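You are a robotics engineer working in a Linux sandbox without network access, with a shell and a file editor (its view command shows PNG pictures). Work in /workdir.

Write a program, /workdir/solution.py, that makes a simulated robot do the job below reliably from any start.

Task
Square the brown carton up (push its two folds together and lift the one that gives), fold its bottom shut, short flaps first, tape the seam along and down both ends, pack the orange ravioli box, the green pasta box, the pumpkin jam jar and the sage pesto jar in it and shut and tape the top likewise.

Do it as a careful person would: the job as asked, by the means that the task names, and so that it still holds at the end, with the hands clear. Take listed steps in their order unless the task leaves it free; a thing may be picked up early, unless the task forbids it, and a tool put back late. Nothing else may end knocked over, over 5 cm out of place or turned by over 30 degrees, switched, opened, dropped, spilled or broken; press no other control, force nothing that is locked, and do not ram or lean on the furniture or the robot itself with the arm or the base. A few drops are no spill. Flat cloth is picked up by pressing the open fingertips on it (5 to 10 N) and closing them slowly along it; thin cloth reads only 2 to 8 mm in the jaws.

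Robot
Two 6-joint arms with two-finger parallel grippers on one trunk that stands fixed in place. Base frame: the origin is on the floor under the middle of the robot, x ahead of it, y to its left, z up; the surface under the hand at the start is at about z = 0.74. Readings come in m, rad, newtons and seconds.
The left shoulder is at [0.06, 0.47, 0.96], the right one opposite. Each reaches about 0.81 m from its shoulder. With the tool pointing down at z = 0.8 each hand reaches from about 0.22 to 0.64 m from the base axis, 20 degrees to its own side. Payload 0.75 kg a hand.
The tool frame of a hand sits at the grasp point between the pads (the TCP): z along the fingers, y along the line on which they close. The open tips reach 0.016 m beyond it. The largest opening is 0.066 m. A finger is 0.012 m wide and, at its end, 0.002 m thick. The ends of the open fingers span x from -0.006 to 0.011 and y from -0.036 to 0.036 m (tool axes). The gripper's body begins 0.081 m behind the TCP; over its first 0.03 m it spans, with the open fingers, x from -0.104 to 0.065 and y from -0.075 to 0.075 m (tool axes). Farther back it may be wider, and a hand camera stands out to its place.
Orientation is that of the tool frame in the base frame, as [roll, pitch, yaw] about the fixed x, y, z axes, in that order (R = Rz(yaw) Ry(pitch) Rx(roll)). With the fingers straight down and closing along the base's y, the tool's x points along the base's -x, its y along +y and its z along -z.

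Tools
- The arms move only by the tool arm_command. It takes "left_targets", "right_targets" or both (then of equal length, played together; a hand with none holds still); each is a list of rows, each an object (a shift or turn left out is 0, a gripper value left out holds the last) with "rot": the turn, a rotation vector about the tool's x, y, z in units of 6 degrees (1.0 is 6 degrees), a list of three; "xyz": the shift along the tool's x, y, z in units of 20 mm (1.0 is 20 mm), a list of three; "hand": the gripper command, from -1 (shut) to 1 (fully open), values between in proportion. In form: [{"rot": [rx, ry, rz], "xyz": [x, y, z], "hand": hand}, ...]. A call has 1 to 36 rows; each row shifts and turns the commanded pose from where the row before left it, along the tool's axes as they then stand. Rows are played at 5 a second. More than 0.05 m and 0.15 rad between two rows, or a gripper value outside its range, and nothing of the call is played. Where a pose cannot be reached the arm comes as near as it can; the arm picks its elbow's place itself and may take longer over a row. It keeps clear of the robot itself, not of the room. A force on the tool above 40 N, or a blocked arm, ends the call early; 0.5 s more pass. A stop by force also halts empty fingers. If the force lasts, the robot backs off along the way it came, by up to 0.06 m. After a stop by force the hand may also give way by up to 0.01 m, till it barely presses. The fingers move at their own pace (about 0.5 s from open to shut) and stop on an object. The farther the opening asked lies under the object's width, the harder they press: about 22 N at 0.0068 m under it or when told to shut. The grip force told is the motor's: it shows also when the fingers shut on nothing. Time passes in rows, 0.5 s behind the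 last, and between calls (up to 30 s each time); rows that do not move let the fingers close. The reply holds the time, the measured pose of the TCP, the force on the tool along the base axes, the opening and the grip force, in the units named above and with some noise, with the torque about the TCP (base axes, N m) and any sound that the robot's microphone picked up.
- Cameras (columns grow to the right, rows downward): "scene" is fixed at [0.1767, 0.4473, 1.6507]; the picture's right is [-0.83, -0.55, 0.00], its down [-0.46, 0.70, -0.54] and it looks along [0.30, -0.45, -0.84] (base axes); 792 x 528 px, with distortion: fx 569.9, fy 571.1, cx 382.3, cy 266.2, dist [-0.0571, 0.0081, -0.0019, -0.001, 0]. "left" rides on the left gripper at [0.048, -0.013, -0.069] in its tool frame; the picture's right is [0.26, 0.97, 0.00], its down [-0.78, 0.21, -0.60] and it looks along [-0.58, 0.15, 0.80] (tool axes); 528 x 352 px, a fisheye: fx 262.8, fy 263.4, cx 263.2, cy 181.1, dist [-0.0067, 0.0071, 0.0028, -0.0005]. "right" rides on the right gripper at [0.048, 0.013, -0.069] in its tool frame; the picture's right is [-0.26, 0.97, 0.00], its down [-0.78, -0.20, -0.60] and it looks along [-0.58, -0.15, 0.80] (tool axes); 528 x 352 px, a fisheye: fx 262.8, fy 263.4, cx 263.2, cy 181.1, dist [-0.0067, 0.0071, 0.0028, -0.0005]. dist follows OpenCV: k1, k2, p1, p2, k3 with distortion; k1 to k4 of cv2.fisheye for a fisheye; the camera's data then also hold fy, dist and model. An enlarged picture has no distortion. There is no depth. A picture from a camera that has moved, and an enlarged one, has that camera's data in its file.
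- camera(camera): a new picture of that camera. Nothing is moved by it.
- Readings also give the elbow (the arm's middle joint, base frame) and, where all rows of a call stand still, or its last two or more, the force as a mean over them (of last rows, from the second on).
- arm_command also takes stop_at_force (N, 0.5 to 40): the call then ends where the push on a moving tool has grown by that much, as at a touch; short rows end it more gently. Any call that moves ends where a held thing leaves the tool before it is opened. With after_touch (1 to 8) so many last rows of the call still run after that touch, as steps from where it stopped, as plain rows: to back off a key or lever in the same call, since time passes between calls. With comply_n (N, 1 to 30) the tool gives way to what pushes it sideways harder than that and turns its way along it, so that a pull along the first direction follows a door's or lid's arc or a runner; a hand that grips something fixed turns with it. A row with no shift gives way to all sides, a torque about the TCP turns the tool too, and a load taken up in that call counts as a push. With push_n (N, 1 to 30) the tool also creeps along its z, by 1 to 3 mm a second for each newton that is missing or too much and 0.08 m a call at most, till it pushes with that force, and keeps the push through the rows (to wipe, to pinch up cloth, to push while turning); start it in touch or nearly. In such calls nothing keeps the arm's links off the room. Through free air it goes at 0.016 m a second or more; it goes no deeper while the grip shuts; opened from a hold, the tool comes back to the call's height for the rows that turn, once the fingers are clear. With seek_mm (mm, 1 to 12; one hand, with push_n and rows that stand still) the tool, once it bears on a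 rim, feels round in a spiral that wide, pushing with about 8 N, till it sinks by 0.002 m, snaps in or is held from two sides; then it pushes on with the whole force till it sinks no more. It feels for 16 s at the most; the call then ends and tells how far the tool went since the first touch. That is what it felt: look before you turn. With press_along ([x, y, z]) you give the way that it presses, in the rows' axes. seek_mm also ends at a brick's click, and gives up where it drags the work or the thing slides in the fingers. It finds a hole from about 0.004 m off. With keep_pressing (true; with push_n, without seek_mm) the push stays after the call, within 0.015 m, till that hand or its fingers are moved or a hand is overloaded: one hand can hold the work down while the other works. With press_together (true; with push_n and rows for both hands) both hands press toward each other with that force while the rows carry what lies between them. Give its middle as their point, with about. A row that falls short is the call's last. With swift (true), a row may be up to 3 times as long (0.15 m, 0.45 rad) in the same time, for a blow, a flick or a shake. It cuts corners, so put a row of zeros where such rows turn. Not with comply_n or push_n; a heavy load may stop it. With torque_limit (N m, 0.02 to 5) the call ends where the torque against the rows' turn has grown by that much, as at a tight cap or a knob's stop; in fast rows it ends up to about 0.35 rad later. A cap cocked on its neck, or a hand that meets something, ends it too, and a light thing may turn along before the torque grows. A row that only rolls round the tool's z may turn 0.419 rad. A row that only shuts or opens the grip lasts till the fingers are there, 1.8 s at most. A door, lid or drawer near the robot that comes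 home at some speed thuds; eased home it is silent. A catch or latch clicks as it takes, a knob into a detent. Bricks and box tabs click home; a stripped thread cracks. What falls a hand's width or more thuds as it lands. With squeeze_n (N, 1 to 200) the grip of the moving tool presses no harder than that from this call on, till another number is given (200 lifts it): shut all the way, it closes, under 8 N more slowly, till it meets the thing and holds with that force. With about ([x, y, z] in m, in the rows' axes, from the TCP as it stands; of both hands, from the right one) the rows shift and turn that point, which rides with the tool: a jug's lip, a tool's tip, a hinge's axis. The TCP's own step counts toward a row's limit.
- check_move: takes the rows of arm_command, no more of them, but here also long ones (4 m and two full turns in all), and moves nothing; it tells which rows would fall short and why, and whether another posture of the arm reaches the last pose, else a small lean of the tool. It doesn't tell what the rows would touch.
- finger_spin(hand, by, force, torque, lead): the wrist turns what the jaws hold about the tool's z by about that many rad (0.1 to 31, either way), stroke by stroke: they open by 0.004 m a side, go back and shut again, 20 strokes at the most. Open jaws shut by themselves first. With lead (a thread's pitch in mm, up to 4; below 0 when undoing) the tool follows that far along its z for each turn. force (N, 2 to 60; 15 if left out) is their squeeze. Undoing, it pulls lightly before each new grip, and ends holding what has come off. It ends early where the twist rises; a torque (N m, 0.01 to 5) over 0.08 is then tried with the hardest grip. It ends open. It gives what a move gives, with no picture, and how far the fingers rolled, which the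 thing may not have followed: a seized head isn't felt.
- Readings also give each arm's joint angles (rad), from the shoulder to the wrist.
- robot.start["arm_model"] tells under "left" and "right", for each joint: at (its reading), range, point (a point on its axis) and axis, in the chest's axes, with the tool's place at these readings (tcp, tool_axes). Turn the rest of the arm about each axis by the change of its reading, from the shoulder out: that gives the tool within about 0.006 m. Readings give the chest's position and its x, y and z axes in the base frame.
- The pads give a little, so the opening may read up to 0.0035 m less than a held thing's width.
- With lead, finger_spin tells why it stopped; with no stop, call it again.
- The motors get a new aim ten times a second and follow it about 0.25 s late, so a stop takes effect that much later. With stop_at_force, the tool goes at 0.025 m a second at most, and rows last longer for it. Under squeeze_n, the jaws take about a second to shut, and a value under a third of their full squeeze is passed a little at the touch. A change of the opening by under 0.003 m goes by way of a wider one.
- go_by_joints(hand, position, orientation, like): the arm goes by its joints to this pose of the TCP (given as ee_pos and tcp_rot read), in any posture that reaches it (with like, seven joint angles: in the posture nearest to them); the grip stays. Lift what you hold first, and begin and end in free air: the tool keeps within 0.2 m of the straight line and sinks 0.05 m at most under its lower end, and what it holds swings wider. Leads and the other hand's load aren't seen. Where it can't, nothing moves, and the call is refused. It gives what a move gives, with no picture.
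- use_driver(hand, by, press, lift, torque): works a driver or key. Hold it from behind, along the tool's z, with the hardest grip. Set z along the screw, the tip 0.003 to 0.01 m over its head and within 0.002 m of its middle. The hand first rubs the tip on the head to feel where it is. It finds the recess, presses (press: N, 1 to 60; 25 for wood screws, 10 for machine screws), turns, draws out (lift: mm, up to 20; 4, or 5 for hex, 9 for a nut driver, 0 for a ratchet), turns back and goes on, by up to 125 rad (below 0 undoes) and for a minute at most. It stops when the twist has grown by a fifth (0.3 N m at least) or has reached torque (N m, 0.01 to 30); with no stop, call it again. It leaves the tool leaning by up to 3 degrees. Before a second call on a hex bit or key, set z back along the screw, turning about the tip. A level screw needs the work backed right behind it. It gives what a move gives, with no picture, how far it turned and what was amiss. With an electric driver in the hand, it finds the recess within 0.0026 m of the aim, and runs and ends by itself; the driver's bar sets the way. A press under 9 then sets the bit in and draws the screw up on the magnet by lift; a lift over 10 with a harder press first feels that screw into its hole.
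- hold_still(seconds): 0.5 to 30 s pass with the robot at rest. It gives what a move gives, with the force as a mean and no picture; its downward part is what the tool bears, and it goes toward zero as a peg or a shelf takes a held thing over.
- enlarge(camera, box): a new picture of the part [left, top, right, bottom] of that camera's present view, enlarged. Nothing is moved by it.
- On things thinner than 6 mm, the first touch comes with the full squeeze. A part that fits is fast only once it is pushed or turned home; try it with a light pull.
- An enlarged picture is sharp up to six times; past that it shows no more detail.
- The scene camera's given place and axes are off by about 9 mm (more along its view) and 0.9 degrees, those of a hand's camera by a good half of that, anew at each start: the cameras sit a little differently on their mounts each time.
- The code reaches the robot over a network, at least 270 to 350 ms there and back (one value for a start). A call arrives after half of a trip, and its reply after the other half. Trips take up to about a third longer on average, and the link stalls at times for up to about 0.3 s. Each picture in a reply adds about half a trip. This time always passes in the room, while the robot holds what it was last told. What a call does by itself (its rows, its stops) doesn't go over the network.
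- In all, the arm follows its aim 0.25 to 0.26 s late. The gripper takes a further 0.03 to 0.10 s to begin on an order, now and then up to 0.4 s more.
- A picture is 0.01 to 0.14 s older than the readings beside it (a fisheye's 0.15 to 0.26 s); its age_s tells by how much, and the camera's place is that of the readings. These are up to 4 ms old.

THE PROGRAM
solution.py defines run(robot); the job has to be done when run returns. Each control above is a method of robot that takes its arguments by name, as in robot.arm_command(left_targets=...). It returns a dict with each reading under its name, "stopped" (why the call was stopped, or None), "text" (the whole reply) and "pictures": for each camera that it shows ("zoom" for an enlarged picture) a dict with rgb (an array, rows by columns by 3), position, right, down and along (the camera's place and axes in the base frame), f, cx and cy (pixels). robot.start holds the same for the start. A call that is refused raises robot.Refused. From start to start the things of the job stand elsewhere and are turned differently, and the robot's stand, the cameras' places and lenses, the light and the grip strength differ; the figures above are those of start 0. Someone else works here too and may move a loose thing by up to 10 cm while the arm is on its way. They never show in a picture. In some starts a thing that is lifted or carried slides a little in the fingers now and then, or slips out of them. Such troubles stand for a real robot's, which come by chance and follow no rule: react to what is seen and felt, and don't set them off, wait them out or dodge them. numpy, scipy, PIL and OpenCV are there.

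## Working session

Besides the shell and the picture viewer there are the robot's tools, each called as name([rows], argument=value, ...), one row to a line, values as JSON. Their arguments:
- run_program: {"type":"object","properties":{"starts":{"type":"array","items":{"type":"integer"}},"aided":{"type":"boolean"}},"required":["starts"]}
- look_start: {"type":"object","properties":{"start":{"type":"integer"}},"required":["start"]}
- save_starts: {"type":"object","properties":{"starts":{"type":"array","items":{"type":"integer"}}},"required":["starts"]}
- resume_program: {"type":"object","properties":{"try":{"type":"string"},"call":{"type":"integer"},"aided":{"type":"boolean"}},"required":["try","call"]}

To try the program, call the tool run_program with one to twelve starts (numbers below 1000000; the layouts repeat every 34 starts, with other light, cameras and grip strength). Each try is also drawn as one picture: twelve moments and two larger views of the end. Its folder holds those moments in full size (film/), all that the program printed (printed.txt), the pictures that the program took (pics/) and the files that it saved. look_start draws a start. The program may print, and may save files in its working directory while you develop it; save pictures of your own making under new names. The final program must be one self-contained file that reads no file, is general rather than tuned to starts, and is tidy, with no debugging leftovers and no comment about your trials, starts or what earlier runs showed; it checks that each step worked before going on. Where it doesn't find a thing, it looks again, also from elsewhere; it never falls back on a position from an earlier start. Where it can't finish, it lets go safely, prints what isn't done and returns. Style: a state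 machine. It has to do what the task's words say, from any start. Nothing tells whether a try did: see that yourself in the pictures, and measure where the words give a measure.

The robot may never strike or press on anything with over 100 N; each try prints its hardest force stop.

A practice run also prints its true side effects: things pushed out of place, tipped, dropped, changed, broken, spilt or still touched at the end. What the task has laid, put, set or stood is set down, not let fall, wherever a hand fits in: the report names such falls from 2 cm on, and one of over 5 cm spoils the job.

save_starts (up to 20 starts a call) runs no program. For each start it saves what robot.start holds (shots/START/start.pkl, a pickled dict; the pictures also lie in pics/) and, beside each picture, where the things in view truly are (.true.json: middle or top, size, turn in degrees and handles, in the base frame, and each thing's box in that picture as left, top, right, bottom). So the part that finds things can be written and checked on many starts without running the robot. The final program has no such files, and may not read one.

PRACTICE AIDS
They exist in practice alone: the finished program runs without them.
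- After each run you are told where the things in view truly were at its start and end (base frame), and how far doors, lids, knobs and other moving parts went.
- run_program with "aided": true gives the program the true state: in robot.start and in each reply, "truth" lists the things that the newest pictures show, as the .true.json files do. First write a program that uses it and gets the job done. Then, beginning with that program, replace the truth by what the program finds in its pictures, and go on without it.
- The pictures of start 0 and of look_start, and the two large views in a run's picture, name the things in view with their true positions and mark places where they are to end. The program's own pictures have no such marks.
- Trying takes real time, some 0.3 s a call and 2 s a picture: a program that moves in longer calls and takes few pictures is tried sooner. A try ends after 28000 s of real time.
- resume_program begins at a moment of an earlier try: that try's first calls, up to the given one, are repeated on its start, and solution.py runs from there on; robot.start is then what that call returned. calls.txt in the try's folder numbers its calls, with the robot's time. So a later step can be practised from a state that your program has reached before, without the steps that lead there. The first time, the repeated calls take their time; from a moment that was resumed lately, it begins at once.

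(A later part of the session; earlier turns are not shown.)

```bash
cd /workdir && cat src/c_moves.py && cat dev/x3.py && cat mk && cat dev/aid.py && cat dev/truth_eyes.py
```

```text
# ------------------------------------------------------------------------------- hands on the carton

CLEAR = 1.03                                # fingertips this high pass over everything on the table
SQUEEZE = 13
GRIP_DEPTH = 0.019                          # from the top of a good down to the fingertips
PACKING_LEAN = 5
HALF = LENGTH / 2 + CARD                    # from the carton's middle to the outside of an end wall


def lifted(pair, height):
    return [aim and aim.moved(Z * height) for aim in pair]


def raised(pair, z=CLEAR):
    return [aim and aim.moved(Z * max(0, z - aim.point[2])) for aim in pair]


def samples(path, count=12):
    return [path(s) for s in np.linspace(0, 1, count + 1)]


def resting(arm):
    return Aim([0.27, 0.42 * arm.side, 1.05], leaning(-X, 0), opening=OPEN)


def diagonal(angle):
    """Distance between the two folds of the flat carton when its corners have opened to an angle."""
    return np.sqrt(LENGTH ** 2 + WIDTH ** 2 + 2 * LENGTH * WIDTH * cos(angle))


def on_flat(flat, up, force=0.0):
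    """A fingertip of each hand on the flat carton."""
    return [Aim(flat.point(0, along, 0.011 + up), leaning(np.sign(along) * flat.v, lean), -Z * force, 0.0)
            for along, lean in ((0.155, 25), (-0.09, 5))]


def on_folds(fold, v, angle, tilt, force):
    """Both hands on the folds of a carton opened to an angle, its left fold lifted by a tilt."""
    slope = angle - tilt
    crease = fold - v * LENGTH
    left = crease + v * LENGTH * cos(tilt) + Z * (LENGTH * sin(tilt) + 0.011 * ramp(angle, 40, 90))
    right = at_height(crease - v * (WIDTH * cos(slope) + 0.011),
                      TABLE + CARD + WIDTH * sin(slope) - mix(0.006, 0.014, ramp(angle, 10, 60)))
    push = unit(left - right) * force
    return (Aim(left, leaning(v, np.clip(slope - 33, 19, 52)), -0.6 * push, 0.04),
            Aim(right, leaning(-v, max(15, tilt - 30)), push, 0.04))


def on_ends(box, gap=0.0, force=0.0):
    """The open fingertips of both hands against the end walls."""
    return [Aim(box.point(0, side * (HALF + 0.004 + gap), 0.018), leaning(side * box.v, 31), -side * box.v * force, OPEN)
            for side in (1, -1)]


def on_pivots(place, roll, gap=0.0, force=0.0):
    """The shut fingertips edge on against the end walls, rolled about the level line through a place."""
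    pair = []
    for side, first, last in ((1, 22, 31), (-1, 26, 36)):
        slope = mix(first, last, roll / 180) * cos(roll) - side * 8 * sin(roll)
        axes = turn(place.v, -roll) @ leaning(side * place.v, 90 - slope) @ turn(Z, -90)
        pair.append(Aim(place.point(0, side * (HALF + 0.001 + gap)), axes, -side * place.v * force, 0.0))
    return pair


def by_flap(place, tilt, slant, opening=None):
    """The right jaws across the edge of a long flap, which is level at a tilt of 0 and upright at 90."""
    axes = place.axes @ turn(Y, tilt) @ tool_axes([cos(slant), sin(slant), 0], -Y)
    return None, Aim(place.middle, axes, opening=opening)


def on_flap(hinge, inward, angle, radius, off):
    """A point off the outer face of a flap that is folded inward from upright by an angle."""
    return hinge + radius * (Z * cos(angle) + inward * sin(angle)) + off * (Z * sin(angle) - inward * cos(angle))


def on_short_flaps(box, angle, off):
    """The shut fingers on both short flaps, turned so that they pass between the long ones."""
    pair = []
    for side in (1, -1):
        axes = leaning(side * box.v, mix(32, 17, ramp(angle, 80, 145))) @ turn(Z, -90 * side)
        hinge = box.point(0, side * LENGTH / 2, HEIGHT / 2 - CARD)
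        pair.append(Aim(on_flap(hinge, -side * box.v, angle, 0.044, off), axes, opening=0.0))
    return pair


def on_near_corner(far, corner, gap=0.0):
    """The shut left fingertips on the left wall, near the corner that is opposite the middle of the far wall."""
    point = far.point(-0.13 * sin(corner), 0.13 * cos(corner) + HALF + gap, 0.025)
    return Aim(point, leaning(far.v, 42), opening=0.0), None


def on_long_flaps(box, angle, off, along=(0.02, 0.02), lean=43):
    """One left fingertip on the far flap, and both right fingertips on the near one."""
    radius = mix(0.06, 0.05, ramp(angle, 30, 90))
    far = box.point(WIDTH / 2 + 0.034, along[0] + 0.015 * ramp(angle, 60, 90), HEIGHT / 2)
    near = box.point(-WIDTH / 2, along[1], HEIGHT / 2)
    return (Aim(on_flap(far, -box.u, angle, radius, off), leaning(box.v, 36), opening=OPEN),
            Aim(on_flap(near, box.u, angle, radius, off), leaning(-box.u, lean), opening=OPEN))


def between_short_flaps(box, up, opening):
    """The right fingers in the gap between the short flaps' ends, clear of the far flap."""
    return Aim(box.point(-0.033, 0, HEIGHT / 2 + up), leaning(-box.u, 18), opening=opening)


def in_long_flaps(box, angle, off):
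    """The shut fingers inside the long flaps, bent outward by an angle: the left at the near one."""
    near, far = (on_flap(box.point(side * WIDTH / 2, 0, HEIGHT / 2), side * box.u, angle, 0.056, off) for side in (-1, 1))
    return (Aim(near, leaning(box.v, mix(42, 50, ramp(angle, 20, 80))), opening=0.0),
            Aim(far, leaning(-box.v, 25), opening=0.0))


def astride_seam(box, angle, off, force=0.0):
    """The left fingertips on both long flaps, near the left end of the seam."""
    radius = 0.052
    point = box.point(0, 0.07, HEIGHT / 2 + radius * cos(angle) + off)
    return Aim(point, leaning(box.v, 42), -Z * force, min(OPEN, WIDTH - 2 * radius * sin(angle))), None


def beside_seam(box, off, force=0.0):
    """The shut left fingers on the far flap, leant out of the tape gun's way."""
    point = box.point(0.052, 0.02, HEIGHT / 2 + CARD + off)
    return Aim(point, leaning(turn(Z, 50) @ box.u, 50), -Z * force, 0.0), None


class Hold:
    """How the tape gun sits in the right hand: its axes and its roller's middle, in the tool's axes."""

    def __init__(self, axes, roller):
        self.axes, self.roller = axes, np.array(roller, float)

    def aim(self, box, along, up, rake, push=0.0, lift=0.0):
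        """The roller over the seam, up from the carton's top; the handle is raked forward by an angle."""
        nose = -Z * cos(rake) - box.v * sin(rake)
        gun = np.column_stack([nose, np.cross(-box.u, nose), -box.u])
        point = box.point(0, along, HEIGHT / 2 + CARD + up)
        return None, Aim(point, gun @ self.axes.T, box.v * push + Z * lift)


def hand_corners(aim):
    """The outermost points of the gripper's rail, its motor and its camera."""
    corners = [[x, y, -0.091] for x in (-0.022, 0.022) for y in (-0.075, 0.075)]
    corners += [[x, y, -0.1] for x in (-0.112, 0.065) for y in (-0.021, 0.021)]
    return aim.point + np.array(corners) @ aim.axes.T


def on_good(good, side, lean, sideways=0.0):
    """The open jaws across a good, the wrist leant toward a side that is square to the closing line."""
    axes = leaning(side, lean) @ turn(X, sideways)
    point = at_height(good.middle, good.middle[2] + good.size[2] / 2 - GRIP_DEPTH - 0.004 * sin(lean) - 0.02 * sin(abs(sideways)))
    return Aim(point + level(axes[:, 2]) * 0.008, axes, opening=OPEN)


def in_carton(box, good, across, along, lean):
    """The right hand with a good just over the carton's floor, the wrist leant away from the nearer end wall."""
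    axes = turn(box.u, np.copysign(lean, along)) @ leaning(-box.u, PACKING_LEAN)
    height = (good.size[2] - GRIP_DEPTH) * cos(lean) + good.size[1] / 2 * sin(lean)
    return Aim(at_height(box.point(across, along), TABLE + 2 * CARD + height + 0.001), axes)

def dab(self, station, normal, aside=0.0, most=12):
    rig, right = self.rig, self.right
    a=self.hold.aim(self.box,*station)[1]
    a=Aim(a.point+self.box.u*aside,turn(self.box.v,-2)@a.axes)
    rig.reach((None,a.moved(normal*0.016)))
    rig.go((None,a.moved(normal*0.002)),pace=SLOW,learn=0.7)
    rig.sounds=''
    for f in np.arange(1.5,most+0.1,1.5):
        rig.go((None,a.moved(NONE,-normal*f)),pace=SLOW)
        print('     f',f,mm((right.point-a.point)@self.box.axes),np.round(right.force@self.box.axes))
        if 'rip' in rig.sounds: break
    self.note(str([round(x*1000) if abs(x)<1 else round(x) for x in station])+f' f{f}')
    rig.go((None,a.moved(NONE)),(None,a.moved(normal*0.016)),pace=SLOW)
def tape_start(self):
    rig, box = self.rig, self.box
    hold = self.hold = self.eyes.gun_in_hand()
    self.right.work_at(hold.roller)
    rig.enter(hold.aim(box, -WALL - 0.06, 0.02, -15))
    hold = self.hold = self.eyes.gun_in_hand()
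    self.right.work_at(hold.roller)
    self.dab((-WALL,-0.034,-20),-box.v,0.005)
    rig.go(hold.aim(box,-WALL-0.012,0.03,0),hold.aim(box,-0.1,0.03,15))
    rig.call('camera',camera='left')
    for v in (-0.096,-0.06,-0.024): self.dab((v,ROLLER,18),Z)
    rig.call('camera',camera='left')
    return "hold_beside"
def tape_end(self):
    for v,r in ((0.022,28),(0.06,38),(0.094,48)): self.dab((v,ROLLER,r),Z)
    self.rig.go(self.hold.aim(self.box,WALL+0.018,0.03,66))
    return "far"
def far(self):
    self.dab((WALL,-0.012,70),self.box.v,0.008)
    return "cut"
def cut(self):
    self.rig.go(*[self.hold.aim(self.box,*s) for s in ((WALL + 0.03, -0.02, 58), (WALL + 0.07, 0.03, 45, 2), (WALL + 0.07, 0.08, 30), (WALL + 0.05, 0.12, 20))])
    self.note('cut')
    return 'return_gun'
_rg=Job.return_gun
def return_gun(self):
    _rg(self); rig=self.rig; self.park(); b=self.box
    a=Aim(b.point(0,HALF+0.05,0.1),leaning(b.v,35),opening=OPEN); rig.enter((a,None)); rig.call('camera',camera='left')
    a=Aim(b.point(0,-HALF-0.05,0.1),leaning(-b.v,35),opening=OPEN); self.park(); rig.enter((None,a)); rig.call('camera',camera='right')
Job.dab=dab; Job.tape_start=tape_start; Job.tape_end=tape_end; Job.far=far; Job.cut=cut; Job.return_gun=return_gun
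#!/usr/bin/env python3
# mk [-r RUN STATE[:k]] [-s STOP] [-j JUMP] [-w watch,states] [-t] extra files...
import sys,glob,pickle,py_compile,os,base64
os.chdir('/workdir'); a=sys.argv[1:]; head=''; eyes='src/b_eyes.py'
while a and a[0].startswith('-'):
    o=a.pop(0)
    if o=='-r':
        run=sorted(glob.glob(f'runs/{a.pop(0)}*'))[-1]; name,_,k=a.pop(0).partition(':')
        n,st,m=[s for s in pickle.load(open(run+'/log.pkl','rb'))['snap'] if s[1]==name][int(k or 0)]
        head+=f'RESUME={base64.b64encode(m)!r}\n'; print('resume',run,'call',n); open('tmp/resume','w').write(f'{run} {n}')
    if o=='-s': head+=f'STOP={a.pop(0)!r}\n'
    if o=='-j': head+=f'JUMP={a.pop(0)!r}\n'
    if o=='-w': head+=f'WATCH={a.pop(0).split(",")!r}\n'
    if o=='-t': eyes='dev/truth_eyes.py'
open('solution.py','w').write(''.join(open(f).read() for f in['src/a_base.py',eyes,'src/c_moves.py','src/d_job.py','dev/aid.py']+a)+head)
py_compile.compile('solution.py',doraise=True)


# ---- development only
import pickle, base64
np.set_printoptions(precision=3, suppress=True, linewidth=200)
import builtins
def print(*a):
    with open('out.txt','a') as f: builtins.print(*a,file=f)
SHOWGOODS=[0]; LOG=[]; SNAP=[]; TRUTH={}; SEEN={}; COUNT=[0]
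def mm(p): return (np.array(p)*1000).round().astype(int)
def pack(o):
    if isinstance(o,(Place,Aim,Hold)) or type(o).__name__ in globals().get('PLAIN',()): return {'__c':type(o).__name__,**{k:pack(v) for k,v in vars(o).items()}}
    if isinstance(o,dict): return {k:pack(v) for k,v in o.items()}
    if isinstance(o,(list,tuple)): return type(o)(pack(v) for v in o)
    return o
def unpack(o):
    if isinstance(o,dict) and '__c' in o:
        x=object.__new__(globals()[o['__c']]); vars(x).update({k:unpack(v) for k,v in o.items() if k!='__c'}); return x
    if isinstance(o,dict): return {k:unpack(v) for k,v in o.items()}
    if isinstance(o,(list,tuple)): return type(o)(unpack(v) for v in o)
    return o
def memory(job):
    own=lambda o:pack({k:v for k,v in vars(o).items() if not isinstance(v,(Rig,Arm,Eyes)) and k!='robot'})
    return pickle.dumps({'job':own(job),'eyes':own(job.eyes),'left':own(job.left),'right':own(job.right),'n':COUNT[0],'seen':SEEN})
_call=Rig.call
def call(self,control,**k):
    r=_call(self,control,**k); COUNT[0]+=1
    if 'truth' in r and r.get('pictures'): TRUTH.clear(); TRUTH.update({t['name']:t for t in r['truth']}); SEEN.update(TRUTH)
    LOG.append((COUNT[0],control,{a:b for a,b in k.items() if not a.endswith('targets')},{a:b for a,b in r.items() if a!='pictures'},{a.name:(a.aim.point,a.point,a.sag) for a in self.arms}))
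    odd=[l[:140] for l in r['text'].split('\n') if l and not l.startswith(('left_','right_','chest','clock','stopped: None','stopped: no','stops so far','pic','left joints','right joints'))]
    if control in('arm_command','go_by_joints') and (odd or r['stopped']): print('  !',COUNT[0],[o for o in odd if not o.startswith('stopped')],(r['stopped'] or '')[:90])
    if 'clock' in r: self.clock=r['clock']
    return r
Rig.call=call
def true_box():
    T=TRUTH; g=lambda k:T.get('brown carton'+k); W=[np.array(g(k)['centre']) if g(k) else None for k in('',' back wall',' left wall',' right wall')]
    if all(w is None for w in W): return None
    if g('') and g('')['tilt']<30 or g('') and g('')['tilt']>150: v=turn(Z,g('')['yaw'])@-X
    elif W[2] is not None and W[3] is not None: v=unit(level(W[2]-W[3]))
    elif g(''): v=turn(Z,g('')['yaw'])@-X
    else:
        k=[k for k in(' back wall',' left wall',' right wall') if g(k)][0]; v=unit(level(np.array(g(k)['centre'])-g(k)['pivot'])+1e-9)
        if k!=' back wall': v=np.cross(Z,v)
    if v@[-0.4,0.9,0]<0: v=-v
    if W[2] is not None and W[3] is not None: c=(W[2]+W[3])/2
    elif W[0] is not None and W[1] is not None: c=(W[0]+W[1])/2
    else: return None
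    return Place(c,heading(v)-90)
def status():
    s=''.join(f" {''.join(w[0] for w in n.split()[2:])}={x['now']:.0f}" for n,x in sorted(TRUTH.items()) if 'now' in x and (abs(x['now'])>1.5) and not ('bottom' in n and abs(x['now']-90)<1.5 or 'wall' in n and abs(x['now']-89.5)<1) and 'back wall' not in n and 'right wall' not in n)
    b=true_box()
    if b: s+=''.join(f" {n[:2]}{mm(b.local(x['centre']))}t{x.get('tilt',0):.0f}" for n,x in TRUTH.items() if n in BERTHS and SHOWGOODS[0] and norm(b.local(x['centre'])[:2])<0.13)
    k=TRUTH.get('brown carton',{})
    return s+(f" | {mm(b.middle)} {b.yaw:.0f}" if b else ' | ?')+f" t{k.get('tilt')}"
def note(self,tag,*v):
    SHOWGOODS[0]=tag=='out'
    if tag not in globals().get('QUIET',()) and self.state in globals().get('WATCH',(self.state,)):
        self.rig.call('camera',camera='scene')
        print(f"[{COUNT[0]}] {tag}",*[mm(x) if np.abs(x).max()<2 else np.round(x) for x in v],*([gunline(self),status().split('|')[1]] if gunline(self) else [status(),'e',*[mm(a.point-a.aim.point) for a in self.rig.arms]]))
def gunline(self):
    if self.right.work is TIP or np.allclose(self.right.work,TIP) or 'red tape gun' not in TRUTH: return ''
    h=true_hold(self.right); b=true_box() or self.box; r=self.right.tcp+self.right.axes@h.roller
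    g=TRUTH['red tape gun']; d=unit(np.array(g['centre'])-g['handles'][0]); rake=np.degrees(np.arctan2(-d@b.v,-d[2]))-10.6
    return f"roller {mm(b.local(r)-Z*0.054)} rake {rake:.0f} tw {wrap(heading(d)-heading(-b.v)):.0f},{g['tilt']} slip {mm(h.roller-self.right.work)} F{np.round(self.right.force@b.axes).astype(int)}"
def true_hold(arm):
    g=TRUTH['red tape gun']; p,R=arm.tcp,arm.axes; c=R.T@(np.array(g['centre'])-p); hd=R.T@(np.array(g['handles'][0])-p); d=unit(c-hd)
    G=turn(Z,180)@rotation(Y*np.arctan2(d[2],d[0]))@np.diag([-1.,1,-1]); G=G@rotation(Z*(np.arcsin(d@G[:,1])-np.arctan2(0.0167,0.0893)))
    return Hold(G,(c+hd)/2+G@(GUN_ROLLER-[-0.0446,-0.0083,0]))
Job.note=note
def run(robot):
    job=Job(robot); SEEN.update({t['name']:t for t in robot.start.get('truth',[])}); job.rig.clock=robot.start['clock']
    if 'RESUME' in globals():
        m=pickle.loads(base64.b64decode(RESUME)); COUNT[0]=m['n']; SEEN.update(m['seen'])
        for k,o in(('job',job),('eyes',job.eyes),('left',job.left),('right',job.right)): vars(o).update(unpack(m[k]))
    if 'JUMP' in globals(): job.state=JUMP
    try:
        while job.state and not (job.state==globals().get('STOP') and SNAP):
            SNAP.append((COUNT[0],job.state,memory(job))); was=job.state; job.step(); SHOWGOODS[0]=0
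            print(f'== {was} done [{COUNT[0]}] {job.rig.clock:.0f}s',status())
        SNAP.append((COUNT[0],job.state,memory(job)))
    except Trouble as t: print('TROUBLE',t)
    finally: pickle.dump({'log':LOG,'snap':SNAP},open('log.pkl','wb'))


class Eyes:
    def __init__(self, rig): self.rig=rig
    def snap(self,c='scene'): self.rig.call('camera',camera=c)
    def flat_carton(self):
        self.snap(); t=SEEN['brown carton']; p=Place(at_height(t['centre'],TABLE),t['yaw']+90); return Place(p.point(0,-0.075),p.yaw)
    def board(self):
        t=SEEN['gift board']; return Place(at_height(t['centre'],TABLE),t['yaw'])
    def table_edge(self,flat): return min(0.31,flat.middle[0]-0.15)
    def carton(self,guess):
        self.snap(); b=true_box()
        if b is None: print('carton unseen'); guess.corner=corner(); return guess
        print('   carton',mm(b.middle),round(b.yaw),'off',mm(b.middle-guess.middle),round(b.yaw-guess.yaw),status())
        b=Place(at_height(b.middle,guess.middle[2]),b.yaw); b.corner=corner(); return b
    def goods(self,names):
        self.snap(); return {n:Good(n,SEEN[n]['centre'],SEEN[n]['yaw']) for n in names}
    def good(self,g,arm):
        self.snap(arm.name); return Good(g.name,SEEN[g.name]['centre'],SEEN[g.name]['yaw'])
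    def gun(self):
        self.snap('right'); t=SEEN['red tape gun']; return Place(t['centre'],t['yaw'])
    def gun_in_hand(self):
        for c in('scene','right','left'):
            self.snap(c)
            if 'red tape gun' in TRUTH: h=true_hold(self.rig.right); print('   hold',mm(h.roller)); return h
        print('gun unseen'); return Hold(turn(Z,180)@turn(Y,47)@np.diag([-1.,1,-1]),[0.137,0.044,0.135])


def corner():
    for T in(TRUTH,SEEN):
        for k in('left','right'):
            if f'brown carton {k} wall' in T: return T[f'brown carton {k} wall']['now']
    return 85
```

```bash
cd /workdir && sed -n 1,330p src/d_job.py
```

```text
# ----------------------------------------------------------------------------------------- the job

ROLLER = 0.012
SPREAD = -72                                # a little under the long flaps when they are bent outward
PINCH = HEIGHT / 2 + FLAP - 0.022           # from the carton's middle to where a flap is pinched
PIVOT = 0.026                               # from the middle of an end wall toward the top, where it balances
WALL = HALF + ROLLER                        # from the carton's middle to the roller on an end wall
GUN_GRIP = np.array([-0.05, -0.0167, 0])    # on the handle, in the gun's axes
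GUN_ROLLER = np.array([0.1415, -0.0505, 0])
BERTHS = {"orange ravioli box": (-0.004, 0.066, 22), "green pasta box": (-0.004, -0.066, 22),     # across, along, lean
          "pumpkin jam jar": (0.03, 0, 0), "sage pesto jar": (-0.035, 0, 0)}


class Job:
    """The state machine. Each state is a method that returns the name of the next one."""

    def __init__(self, robot):
        self.rig = Rig(robot)
        self.left, self.right = self.rig.arms
        self.eyes = Eyes(self.rig)
        self.state = "survey"
        self.box = None
        self.tries = {}
        self.packed = []

    def step(self):
        self.state = getattr(self, self.state)()

    def park(self):
        self.rig.rise(CLEAR)
        self.rig.enter([resting(arm) for arm in self.rig.arms])

    def work_place(self, z):
        return Place(at_height(self.spot, z), 45)

    # Squaring the carton up

    def survey(self):
        self.park()
        self.flat = self.eyes.flat_carton()
        self.board = self.eyes.board()
        self.gun = None
        self.edge = self.eyes.table_edge(self.flat)
        self.spot = choose_spot(self.flat, self.board, self.edge)
        return "draw_near"

    def draw_near(self):
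        """Slide the flat carton to where the left hand reaches its fold with ease."""
        rig, flat = self.rig, self.flat
        goal = choose_flat_place(rig, flat, self.board, self.edge)
        self.note("goal", goal.middle - flat.middle, goal.yaw - flat.yaw)
        if not flat.near(goal, 0.005, 1):
            above = on_flat(flat, 0.015)
            rig.enter(raised(above, 0.92), above, on_flat(goal, 0))
            rig.reach(above, pace=0.025)
            rig.go(on_flat(flat, 0), on_flat(flat, 0, 6), pace=SLOW)
            rig.insist(lambda s: on_flat(flat.toward(goal, s), 0, 6), 2, 0.01, learn=0)
            rig.go(on_flat(goal, 0.03), learn=1.0)
            self.park()
            self.flat = self.eyes.flat_carton()
            self.note("missed", self.flat.middle - goal.middle, self.flat.yaw - goal.yaw)
        return "square_up"

    def square_up(self):
        """The left hand is the stop; the right one pushes its fold toward it and lifts till the carton gives."""
        rig, flat = self.rig, self.flat
        axes = leaning(flat.v, 19), leaning(-flat.v, 15)
        beside = [Aim(flat.point(0, side * (0.185 + gap), 0.012), hand, opening=0.04)
                  for side, gap, hand in zip((1, -1), (0.014, 0.018), axes)]
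        rig.enter(raised(beside, 0.92), beside)
        rig.reach(lifted(beside, 0.02), beside, pace=0.025)
        rig.go([aim.moved(-0.012 * Z, -3 * Z) for aim in beside], pace=SLOW)
        left, right = self.left.point, self.right.point + 0.003 * Z
        rig.go((Aim(left, axes[0], -5 * Z), Aim(right + 0.001 * Z, axes[1])), pace=SLOW)
        right = right + flat.v * ((left - right) @ flat.v - 0.378)
        rig.go((None, Aim(right - 0.008 * flat.v, axes[1])), pace=SLOW, learn=1.0)
        rig.go((None, Aim(right, axes[1], 3 * flat.v)), pace=SLOW, learn=0.7)
        rig.go((Aim(left, axes[0], -9 * flat.v - 6 * Z), Aim(right, axes[1], 12 * flat.v)), pace=SLOW)
        push = np.clip(12 + 0.9 * (20 + self.right.force @ flat.v), 10, 28)
        rig.go((None, Aim(right, axes[1], push * flat.v)), pace=SLOW)
        self.note("span",push, self.left.point - left, self.right.point - right, self.left.force, self.right.force)
        span = (self.left.point - self.right.point) @ flat.v
        right = right + flat.v * ((self.right.point - right) @ flat.v)

        def lifting(height, force=push):
            point = right + Z * height + flat.v * (span - np.sqrt(span ** 2 - height ** 2))
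            return None, Aim(point, axes[1], force * unit(left - point))
        rig.go(lifting(0.03), lifting(0.06), lifting(0.09), pace=0.004)
        given = span - norm(self.left.point - self.right.point)
        self.note("given", given, self.right.point[2] - right[2], self.left.force, self.right.force)
        if given < 0.013:
            rig.go(lifting(0.05), lifting(0.005, 10), lifting(0.005, -10), pace=SLOW)
            raise Trouble("the carton did not open")
        fold = at_height(self.left.point, left[2] + 0.001)

        def opening(s):
            now = mix(42, 138, s)
            return on_folds(fold, flat.v, now, 53 * ramp(now, 50, 138), 3)
        rig.follow(lambda s: opening(0.55 * s), 0.012)
        self.note("mid")
        rig.insist(lambda s: opening(0.55 + 0.45 * s), 2, 0.012, learn=0.5)
        self.note("deep", norm(self.left.point - self.right.point))
        rig.wait(100)
        rig.insist(lambda s: on_folds(fold, flat.v, mix(138, 101, s), mix(53, 12, s), 2 * (1 - s)), 2, 0.01, learn=0.7)
        self.note("back")
        rig.go((self.left.aim.moved(0.018 * flat.v - 0.004 * Z), None), pace=0.004)
        self.note("left off")
        rig.go((self.left.aim.moved(0.02 * flat.v + 0.03 * Z), self.right.aim.moved(-0.03 * flat.v)), pace=SLOW)
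        rig.go((self.left.aim.moved(0.02 * flat.v + 0.04 * Z), self.right.aim.moved(-0.02 * flat.v + 0.04 * Z)),
               learn=1.0)
        self.box = Place(at_height(fold - flat.v * (HALF + 0.004), LYING), flat.yaw)
        return "stand_up"

    def stand_up(self):
        """Lift the carton by its upper bottom flap, and stand it on its top flaps."""
        rig = self.rig
        self.park()
        box, goal = self.eyes.carton(self.box), Place(at_height(self.spot - 0.03 * Y, ON_FLAPS), 15)
        top = WIDTH * sin(box.corner) + CARD
        grasp = Place(at_height(box.point(-PINCH, -WIDTH / 2 * cos(box.corner)), TABLE + top), box.yaw)
        end = Place(goal.point(WIDTH / 2, 0, PINCH), goal.yaw)

        def swung(s, slant):
            tilt = mix(15, 93, s)
            height = max(top + 0.018, 0.231 * sin(tilt - 6) + top * cos(tilt - 6) + 0.004 * s)
            place = Place(at_height(mix(grasp.middle, end.middle, s), TABLE + height), mix(box.yaw, end.yaw, ramp(s, 0.5, 1)))
            return by_flap(place, tilt, slant)
        slant = max(range(0, 31, 6), key=lambda slant: self.right.room([swung(s, slant)[1] for s in np.linspace(0, 1, 9)]))
        before = by_flap(Place(grasp.point(-0.045, 0, 0.012), box.yaw), 15, slant, OPEN)
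        rig.enter(lifted(before, 0.1), before, *samples(lambda s: swung(s, slant)))
        rig.reach(before, pace=0.025)
        rig.reach(by_flap(Place(grasp.point(up=0.004), box.yaw), 15, slant, OPEN))
        self.note("astride", slant)
        rig.go(by_flap(Place(grasp.point(0.003, 0, 0.018), box.yaw), 15, slant, 0.0), pace=0.003)
        self.pinch()
        rig.follow(lambda s: swung(0.5 * s, slant), learn=0.7)
        self.note("half", self.right.opening)
        rig.follow(lambda s: swung(0.5 + 0.5 * s, slant), learn=0.7)
        self.note("swung", self.right.opening)
        self.set_down(by_flap(end, 90, slant))
        self.box = goal
        return "true_up"

    def true_up(self):
        """Hold the far flap and push the near wall along, a little past square, for the corners spring back."""
        rig = self.rig
        self.park()
        box = self.box = self.eyes.carton(self.box)
        if box.corner > 87:
            return "line_up"
        self.retry("square", 3)
        far = Place(box.point(WIDTH / 2 * sin(box.corner), -WIDTH / 2 * cos(box.corner)), box.yaw)
        grasp = by_flap(Place(far.point(0, -0.04, PINCH), far.yaw), 90, 0, OPEN)[1]
        beside = on_near_corner(far, box.corner, 0.03)[0]
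        rig.enter((beside.moved(0.14 * Z + 0.02 * far.v), grasp.moved(0.07 * Z)), (beside, grasp))
        rig.reach((beside, grasp.moved(0.04 * Z)), (beside, grasp), pace=0.025)
        self.pinch()
        rig.insist(lambda s: on_near_corner(far, mix(box.corner - 10, 101, s)), 2, SLOW)
        self.note("pushed")
        rig.go(on_near_corner(far, 80, 0.02), pace=SLOW)
        self.note("left off")
        rig.grip(self.right, 0.04)
        self.box = Place(far.point(-WIDTH / 2), far.yaw)
        return "true_up"

    def retry(self, what, limit):
        self.tries[what] = self.tries.get(what, 0) + 1
        if self.tries[what] > limit:
            raise Trouble(f"no success with: {what}")

    def pinch(self):
        self.rig.grip(self.right, 0.0, 3)
        self.note("pinched", self.right.opening)

    def set_down(self, pair):
        self.rig.go(lifted(pair, -0.003), pace=SLOW)
        self.note("down")
        self.rig.grip(self.right, 0.04)
        self.rig.rise(CLEAR)

    def shift(self, goal):
        """Move the standing carton to a goal by its near flap, unless it stands there."""
        rig = self.rig
        self.park()
        box = self.box = self.eyes.carton(self.box)
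        if box.near(goal, 0.015, 6):
            return
        grasp, end = (by_flap(Place(place.point(-WIDTH / 2, 0, PINCH), place.yaw), 90, 0) for place in (box, goal))
        rig.enter((None, grasp[1].moved(0.07 * Z).opened(OPEN)), end)
        rig.reach(lifted(grasp, 0.04), grasp)
        self.pinch()
        rig.go(lifted(grasp, 0.018), lifted(end, 0.018), pace=0.01, learn=1.0)
        self.set_down(end)
        self.park()
        self.box = self.eyes.carton(goal)

    def line_up(self):
        self.shift(self.work_place(self.box.middle[2]))
        return "fold_short_flaps"

    # Shutting one end

    def fold_short_flaps(self):
        rig, box = self.rig, self.box
        deepest, seconds = (138, 8) if self.packed else (156, 30)
        outside = on_short_flaps(box, 0, 0.028)
        rig.enter(raised(outside), outside, *samples(lambda s: on_short_flaps(box, deepest * s, 0), 36))
        rig.reach(outside, pace=0.025)
        rig.insist(lambda s: on_short_flaps(box, 70 * ramp(s, 0.2, 1), mix(0.028, 0.004, ramp(s, 0, 0.3))), 2, 0.008)
        self.note("squared")
        if not rig.insist(lambda s: on_short_flaps(box, mix(70, deepest, s), 0.004), 3, 0.009):
            self.note("jam")
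            raise Trouble("short flaps jam")
        self.note("bent")
        rig.wait(seconds)
        rig.follow(lambda s: on_short_flaps(box, mix(deepest, 92, s), 0.004 + 0.02 * s * s), 0.012, learn=1.0)
        return "tuck_flaps" if self.packed else "fold_long_flaps"

    def tuck_flaps(self):
        """Over the goods the short flaps cannot be creased enough to stay down, so the right hand holds them."""
        rig = self.rig
        self.park()
        box = self.box = self.eyes.carton(self.box)

        def pair(angle, off):
            return on_long_flaps(box, angle, off, (0.06, -0.025), 12)

        def fold(arm):
            def path(s):
                return rig.only(arm, pair(mix(SPREAD, 90, s), mix(0.018, 0.004, ramp(s, 0.2, 0.6)))[arm is self.right])
            if not (rig.go(path(0), pace=0.009) and rig.insist(path, 6, 0.009)):
                raise Trouble("a long flap jams")
        far, near = (aim.moved(side * 0.04 * box.u) for aim, side in zip(pair(SPREAD, 0.018), (1, -1)))
        start = far, between_short_flaps(box, 0.03, 0.03)
        rig.enter(raised(start), start, pair(90, 0))
        rig.reach(start, pace=0.025)
        rig.go((None, between_short_flaps(box, -0.008, 0.03)), pace=SLOW, learn=1.0)
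        rig.grip(self.right, OPEN)
        rig.go((None, between_short_flaps(box, -0.024, OPEN)), pace=0.004, learn=0.5)
        self.note("held", self.right.opening)
        fold(self.left)
        rig.go((self.left.aim.moved(NONE, -4 * Z), None), pace=SLOW)
        self.note("far")
        rig.grip(self.right, 0.03)
        rig.go((None, between_short_flaps(box, 0.1, 0.03).moved(-0.03 * box.u)), learn=1.0)
        rig.reach((None, raised([near], 0.94)[0]), (None, near), pace=0.025)
        fold(self.right)
        self.note("near")
        rig.wait(20)
        rig.follow(lambda s: pair(mix(90, 35, s), 0.004 + 0.025 * s * s), 0.012, learn=1.0)
        return "fetch_gun"

    def fold_long_flaps(self):
        rig = self.rig
        self.park()
        box = self.box = self.eyes.carton(self.box)
        outside = on_long_flaps(box, 0, 0.028)
        rig.enter(raised(outside), outside, *samples(lambda s: on_long_flaps(box, 90 * s, 0)))
        rig.reach(outside, pace=0.025)
        if not rig.insist(lambda s: on_long_flaps(box, 90 * ramp(s, 0.1, 1), mix(0.028, 0.004, ramp(s, 0, 0.25))), 6, 0.009):
            self.note("jam")
            raise Trouble("long flaps jam")
        self.note("folded")
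        rig.wait(8)
        rig.follow(lambda s: on_long_flaps(box, mix(90, 45, s), 0.004 + 0.025 * s * s), 0.012, learn=1.0)
        return "fetch_gun"

    def fetch_gun(self):
        rig, right = self.rig, self.right
        self.park()
        self.box = self.eyes.carton(self.box)
        gun = self.gun = self.eyes.gun()
        grip = Aim(gun.point(*GUN_GRIP) - Z * (TIP[2] + 0.001), leaning(gun.u, 0), opening=0.05)
        posture = right.postures(grip.moved(0.16 * Z))[0]
        posture[5] = min(posture[5] % (2 * np.pi), 3.0)
        rig.swing((None, posture), (None, 0.05))
        self.gun_posture = posture
        self.gun_grip = grip = Aim(grip.point, right.aim.axes, opening=0.05)
        rig.reach((None, grip.moved(0.05 * Z)), pace=0.025)
        rig.reach((None, grip))
        rig.grip(right, 0.0, 5)
        rig.go((None, grip.moved(0.26 * Z).opened(None)), learn=1.0)
        self.note("gun up", right.opening)
        return "hold_flaps"

    def hold_flaps(self):
        rig, box = self.rig, self.box
        above = astride_seam(box, 50, 0.02)
        rig.enter(raised(above), above, astride_seam(box, 90, 0))
        rig.reach(above)
        rig.insist(lambda s: astride_seam(box, mix(50, 90, ramp(s, 0.2, 1)), mix(0.02, 0.007, ramp(s, 0, 0.3))), 3, SLOW)
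        rig.go(astride_seam(box, 90, 0.007, 8), pace=SLOW)
        return "tape_start"

    def roll(self, *stations):
        """Lead the roller through stations of (along, up, rake, push, lift), stopping at each for the tape to stick."""
        for station in stations:
            aim = self.hold.aim(self.box, *station)[1]
            self.rig.go((None, aim.moved(self.box.u * self.steer, aim.force)), pace=SLOW)
            self.steer = np.clip(self.steer + 0.6 * (aim.point - self.right.point) @ self.box.u, -0.02, 0.02)
            self.note(str([round(x * 1000) if abs(x) < 1 else round(x) for x in station]))

    def tape_start(self):
        rig, box = self.rig, self.box
        hold = self.hold = self.eyes.gun_in_hand()
        self.right.work_at(hold.roller)
        rig.enter(hold.aim(box, -WALL - 0.06, 0.02, -15))
        hold = self.hold = self.eyes.gun_in_hand()
        self.right.work_at(hold.roller)
        rig.reach(hold.aim(box, -WALL - 0.03, -0.055, -20), hold.aim(box, -WALL - 0.012, -0.055, -20))
        self.steer = 0.0
        self.roll((-WALL, -0.055, -20, 7), (-WALL, -0.035, -20, 7, 3), (-WALL, -0.015, -15, 7, 3),
                  (-WALL, 0.025, 0, 2, 4), (-0.106, 0.025, 18, 2, 2),
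                  *[(along, ROLLER, 20, 2, -8) for along in (-0.106, -0.082, -0.058, -0.034)])
        return "hold_beside"

    def hold_beside(self):
        rig, box = self.rig, self.box
        rig.go((self.left.aim.moved(0.05 * Z), None), pace=0.012, learn=1.0)
        rig.reach(beside_seam(box, 0.05), beside_seam(box, 0.015))
        rig.go(beside_seam(box, 0.004), beside_seam(box, 0.004, 14), pace=SLOW)
        return "tape_end"

    def tape_end(self):
        self.roll(*[(mix(-0.034, 0.108, s), ROLLER, mix(20, 58, s), 2, -8) for s in np.linspace(0, 1, 7)[1:]],
                  (WALL + 0.006, ROLLER, 66, 2), (WALL + 0.006, -0.008, 72, 0, -2),
                  *[(WALL, up, 72, -7) for up in (-0.008, -0.026, -0.044)])
        return "cut"
```

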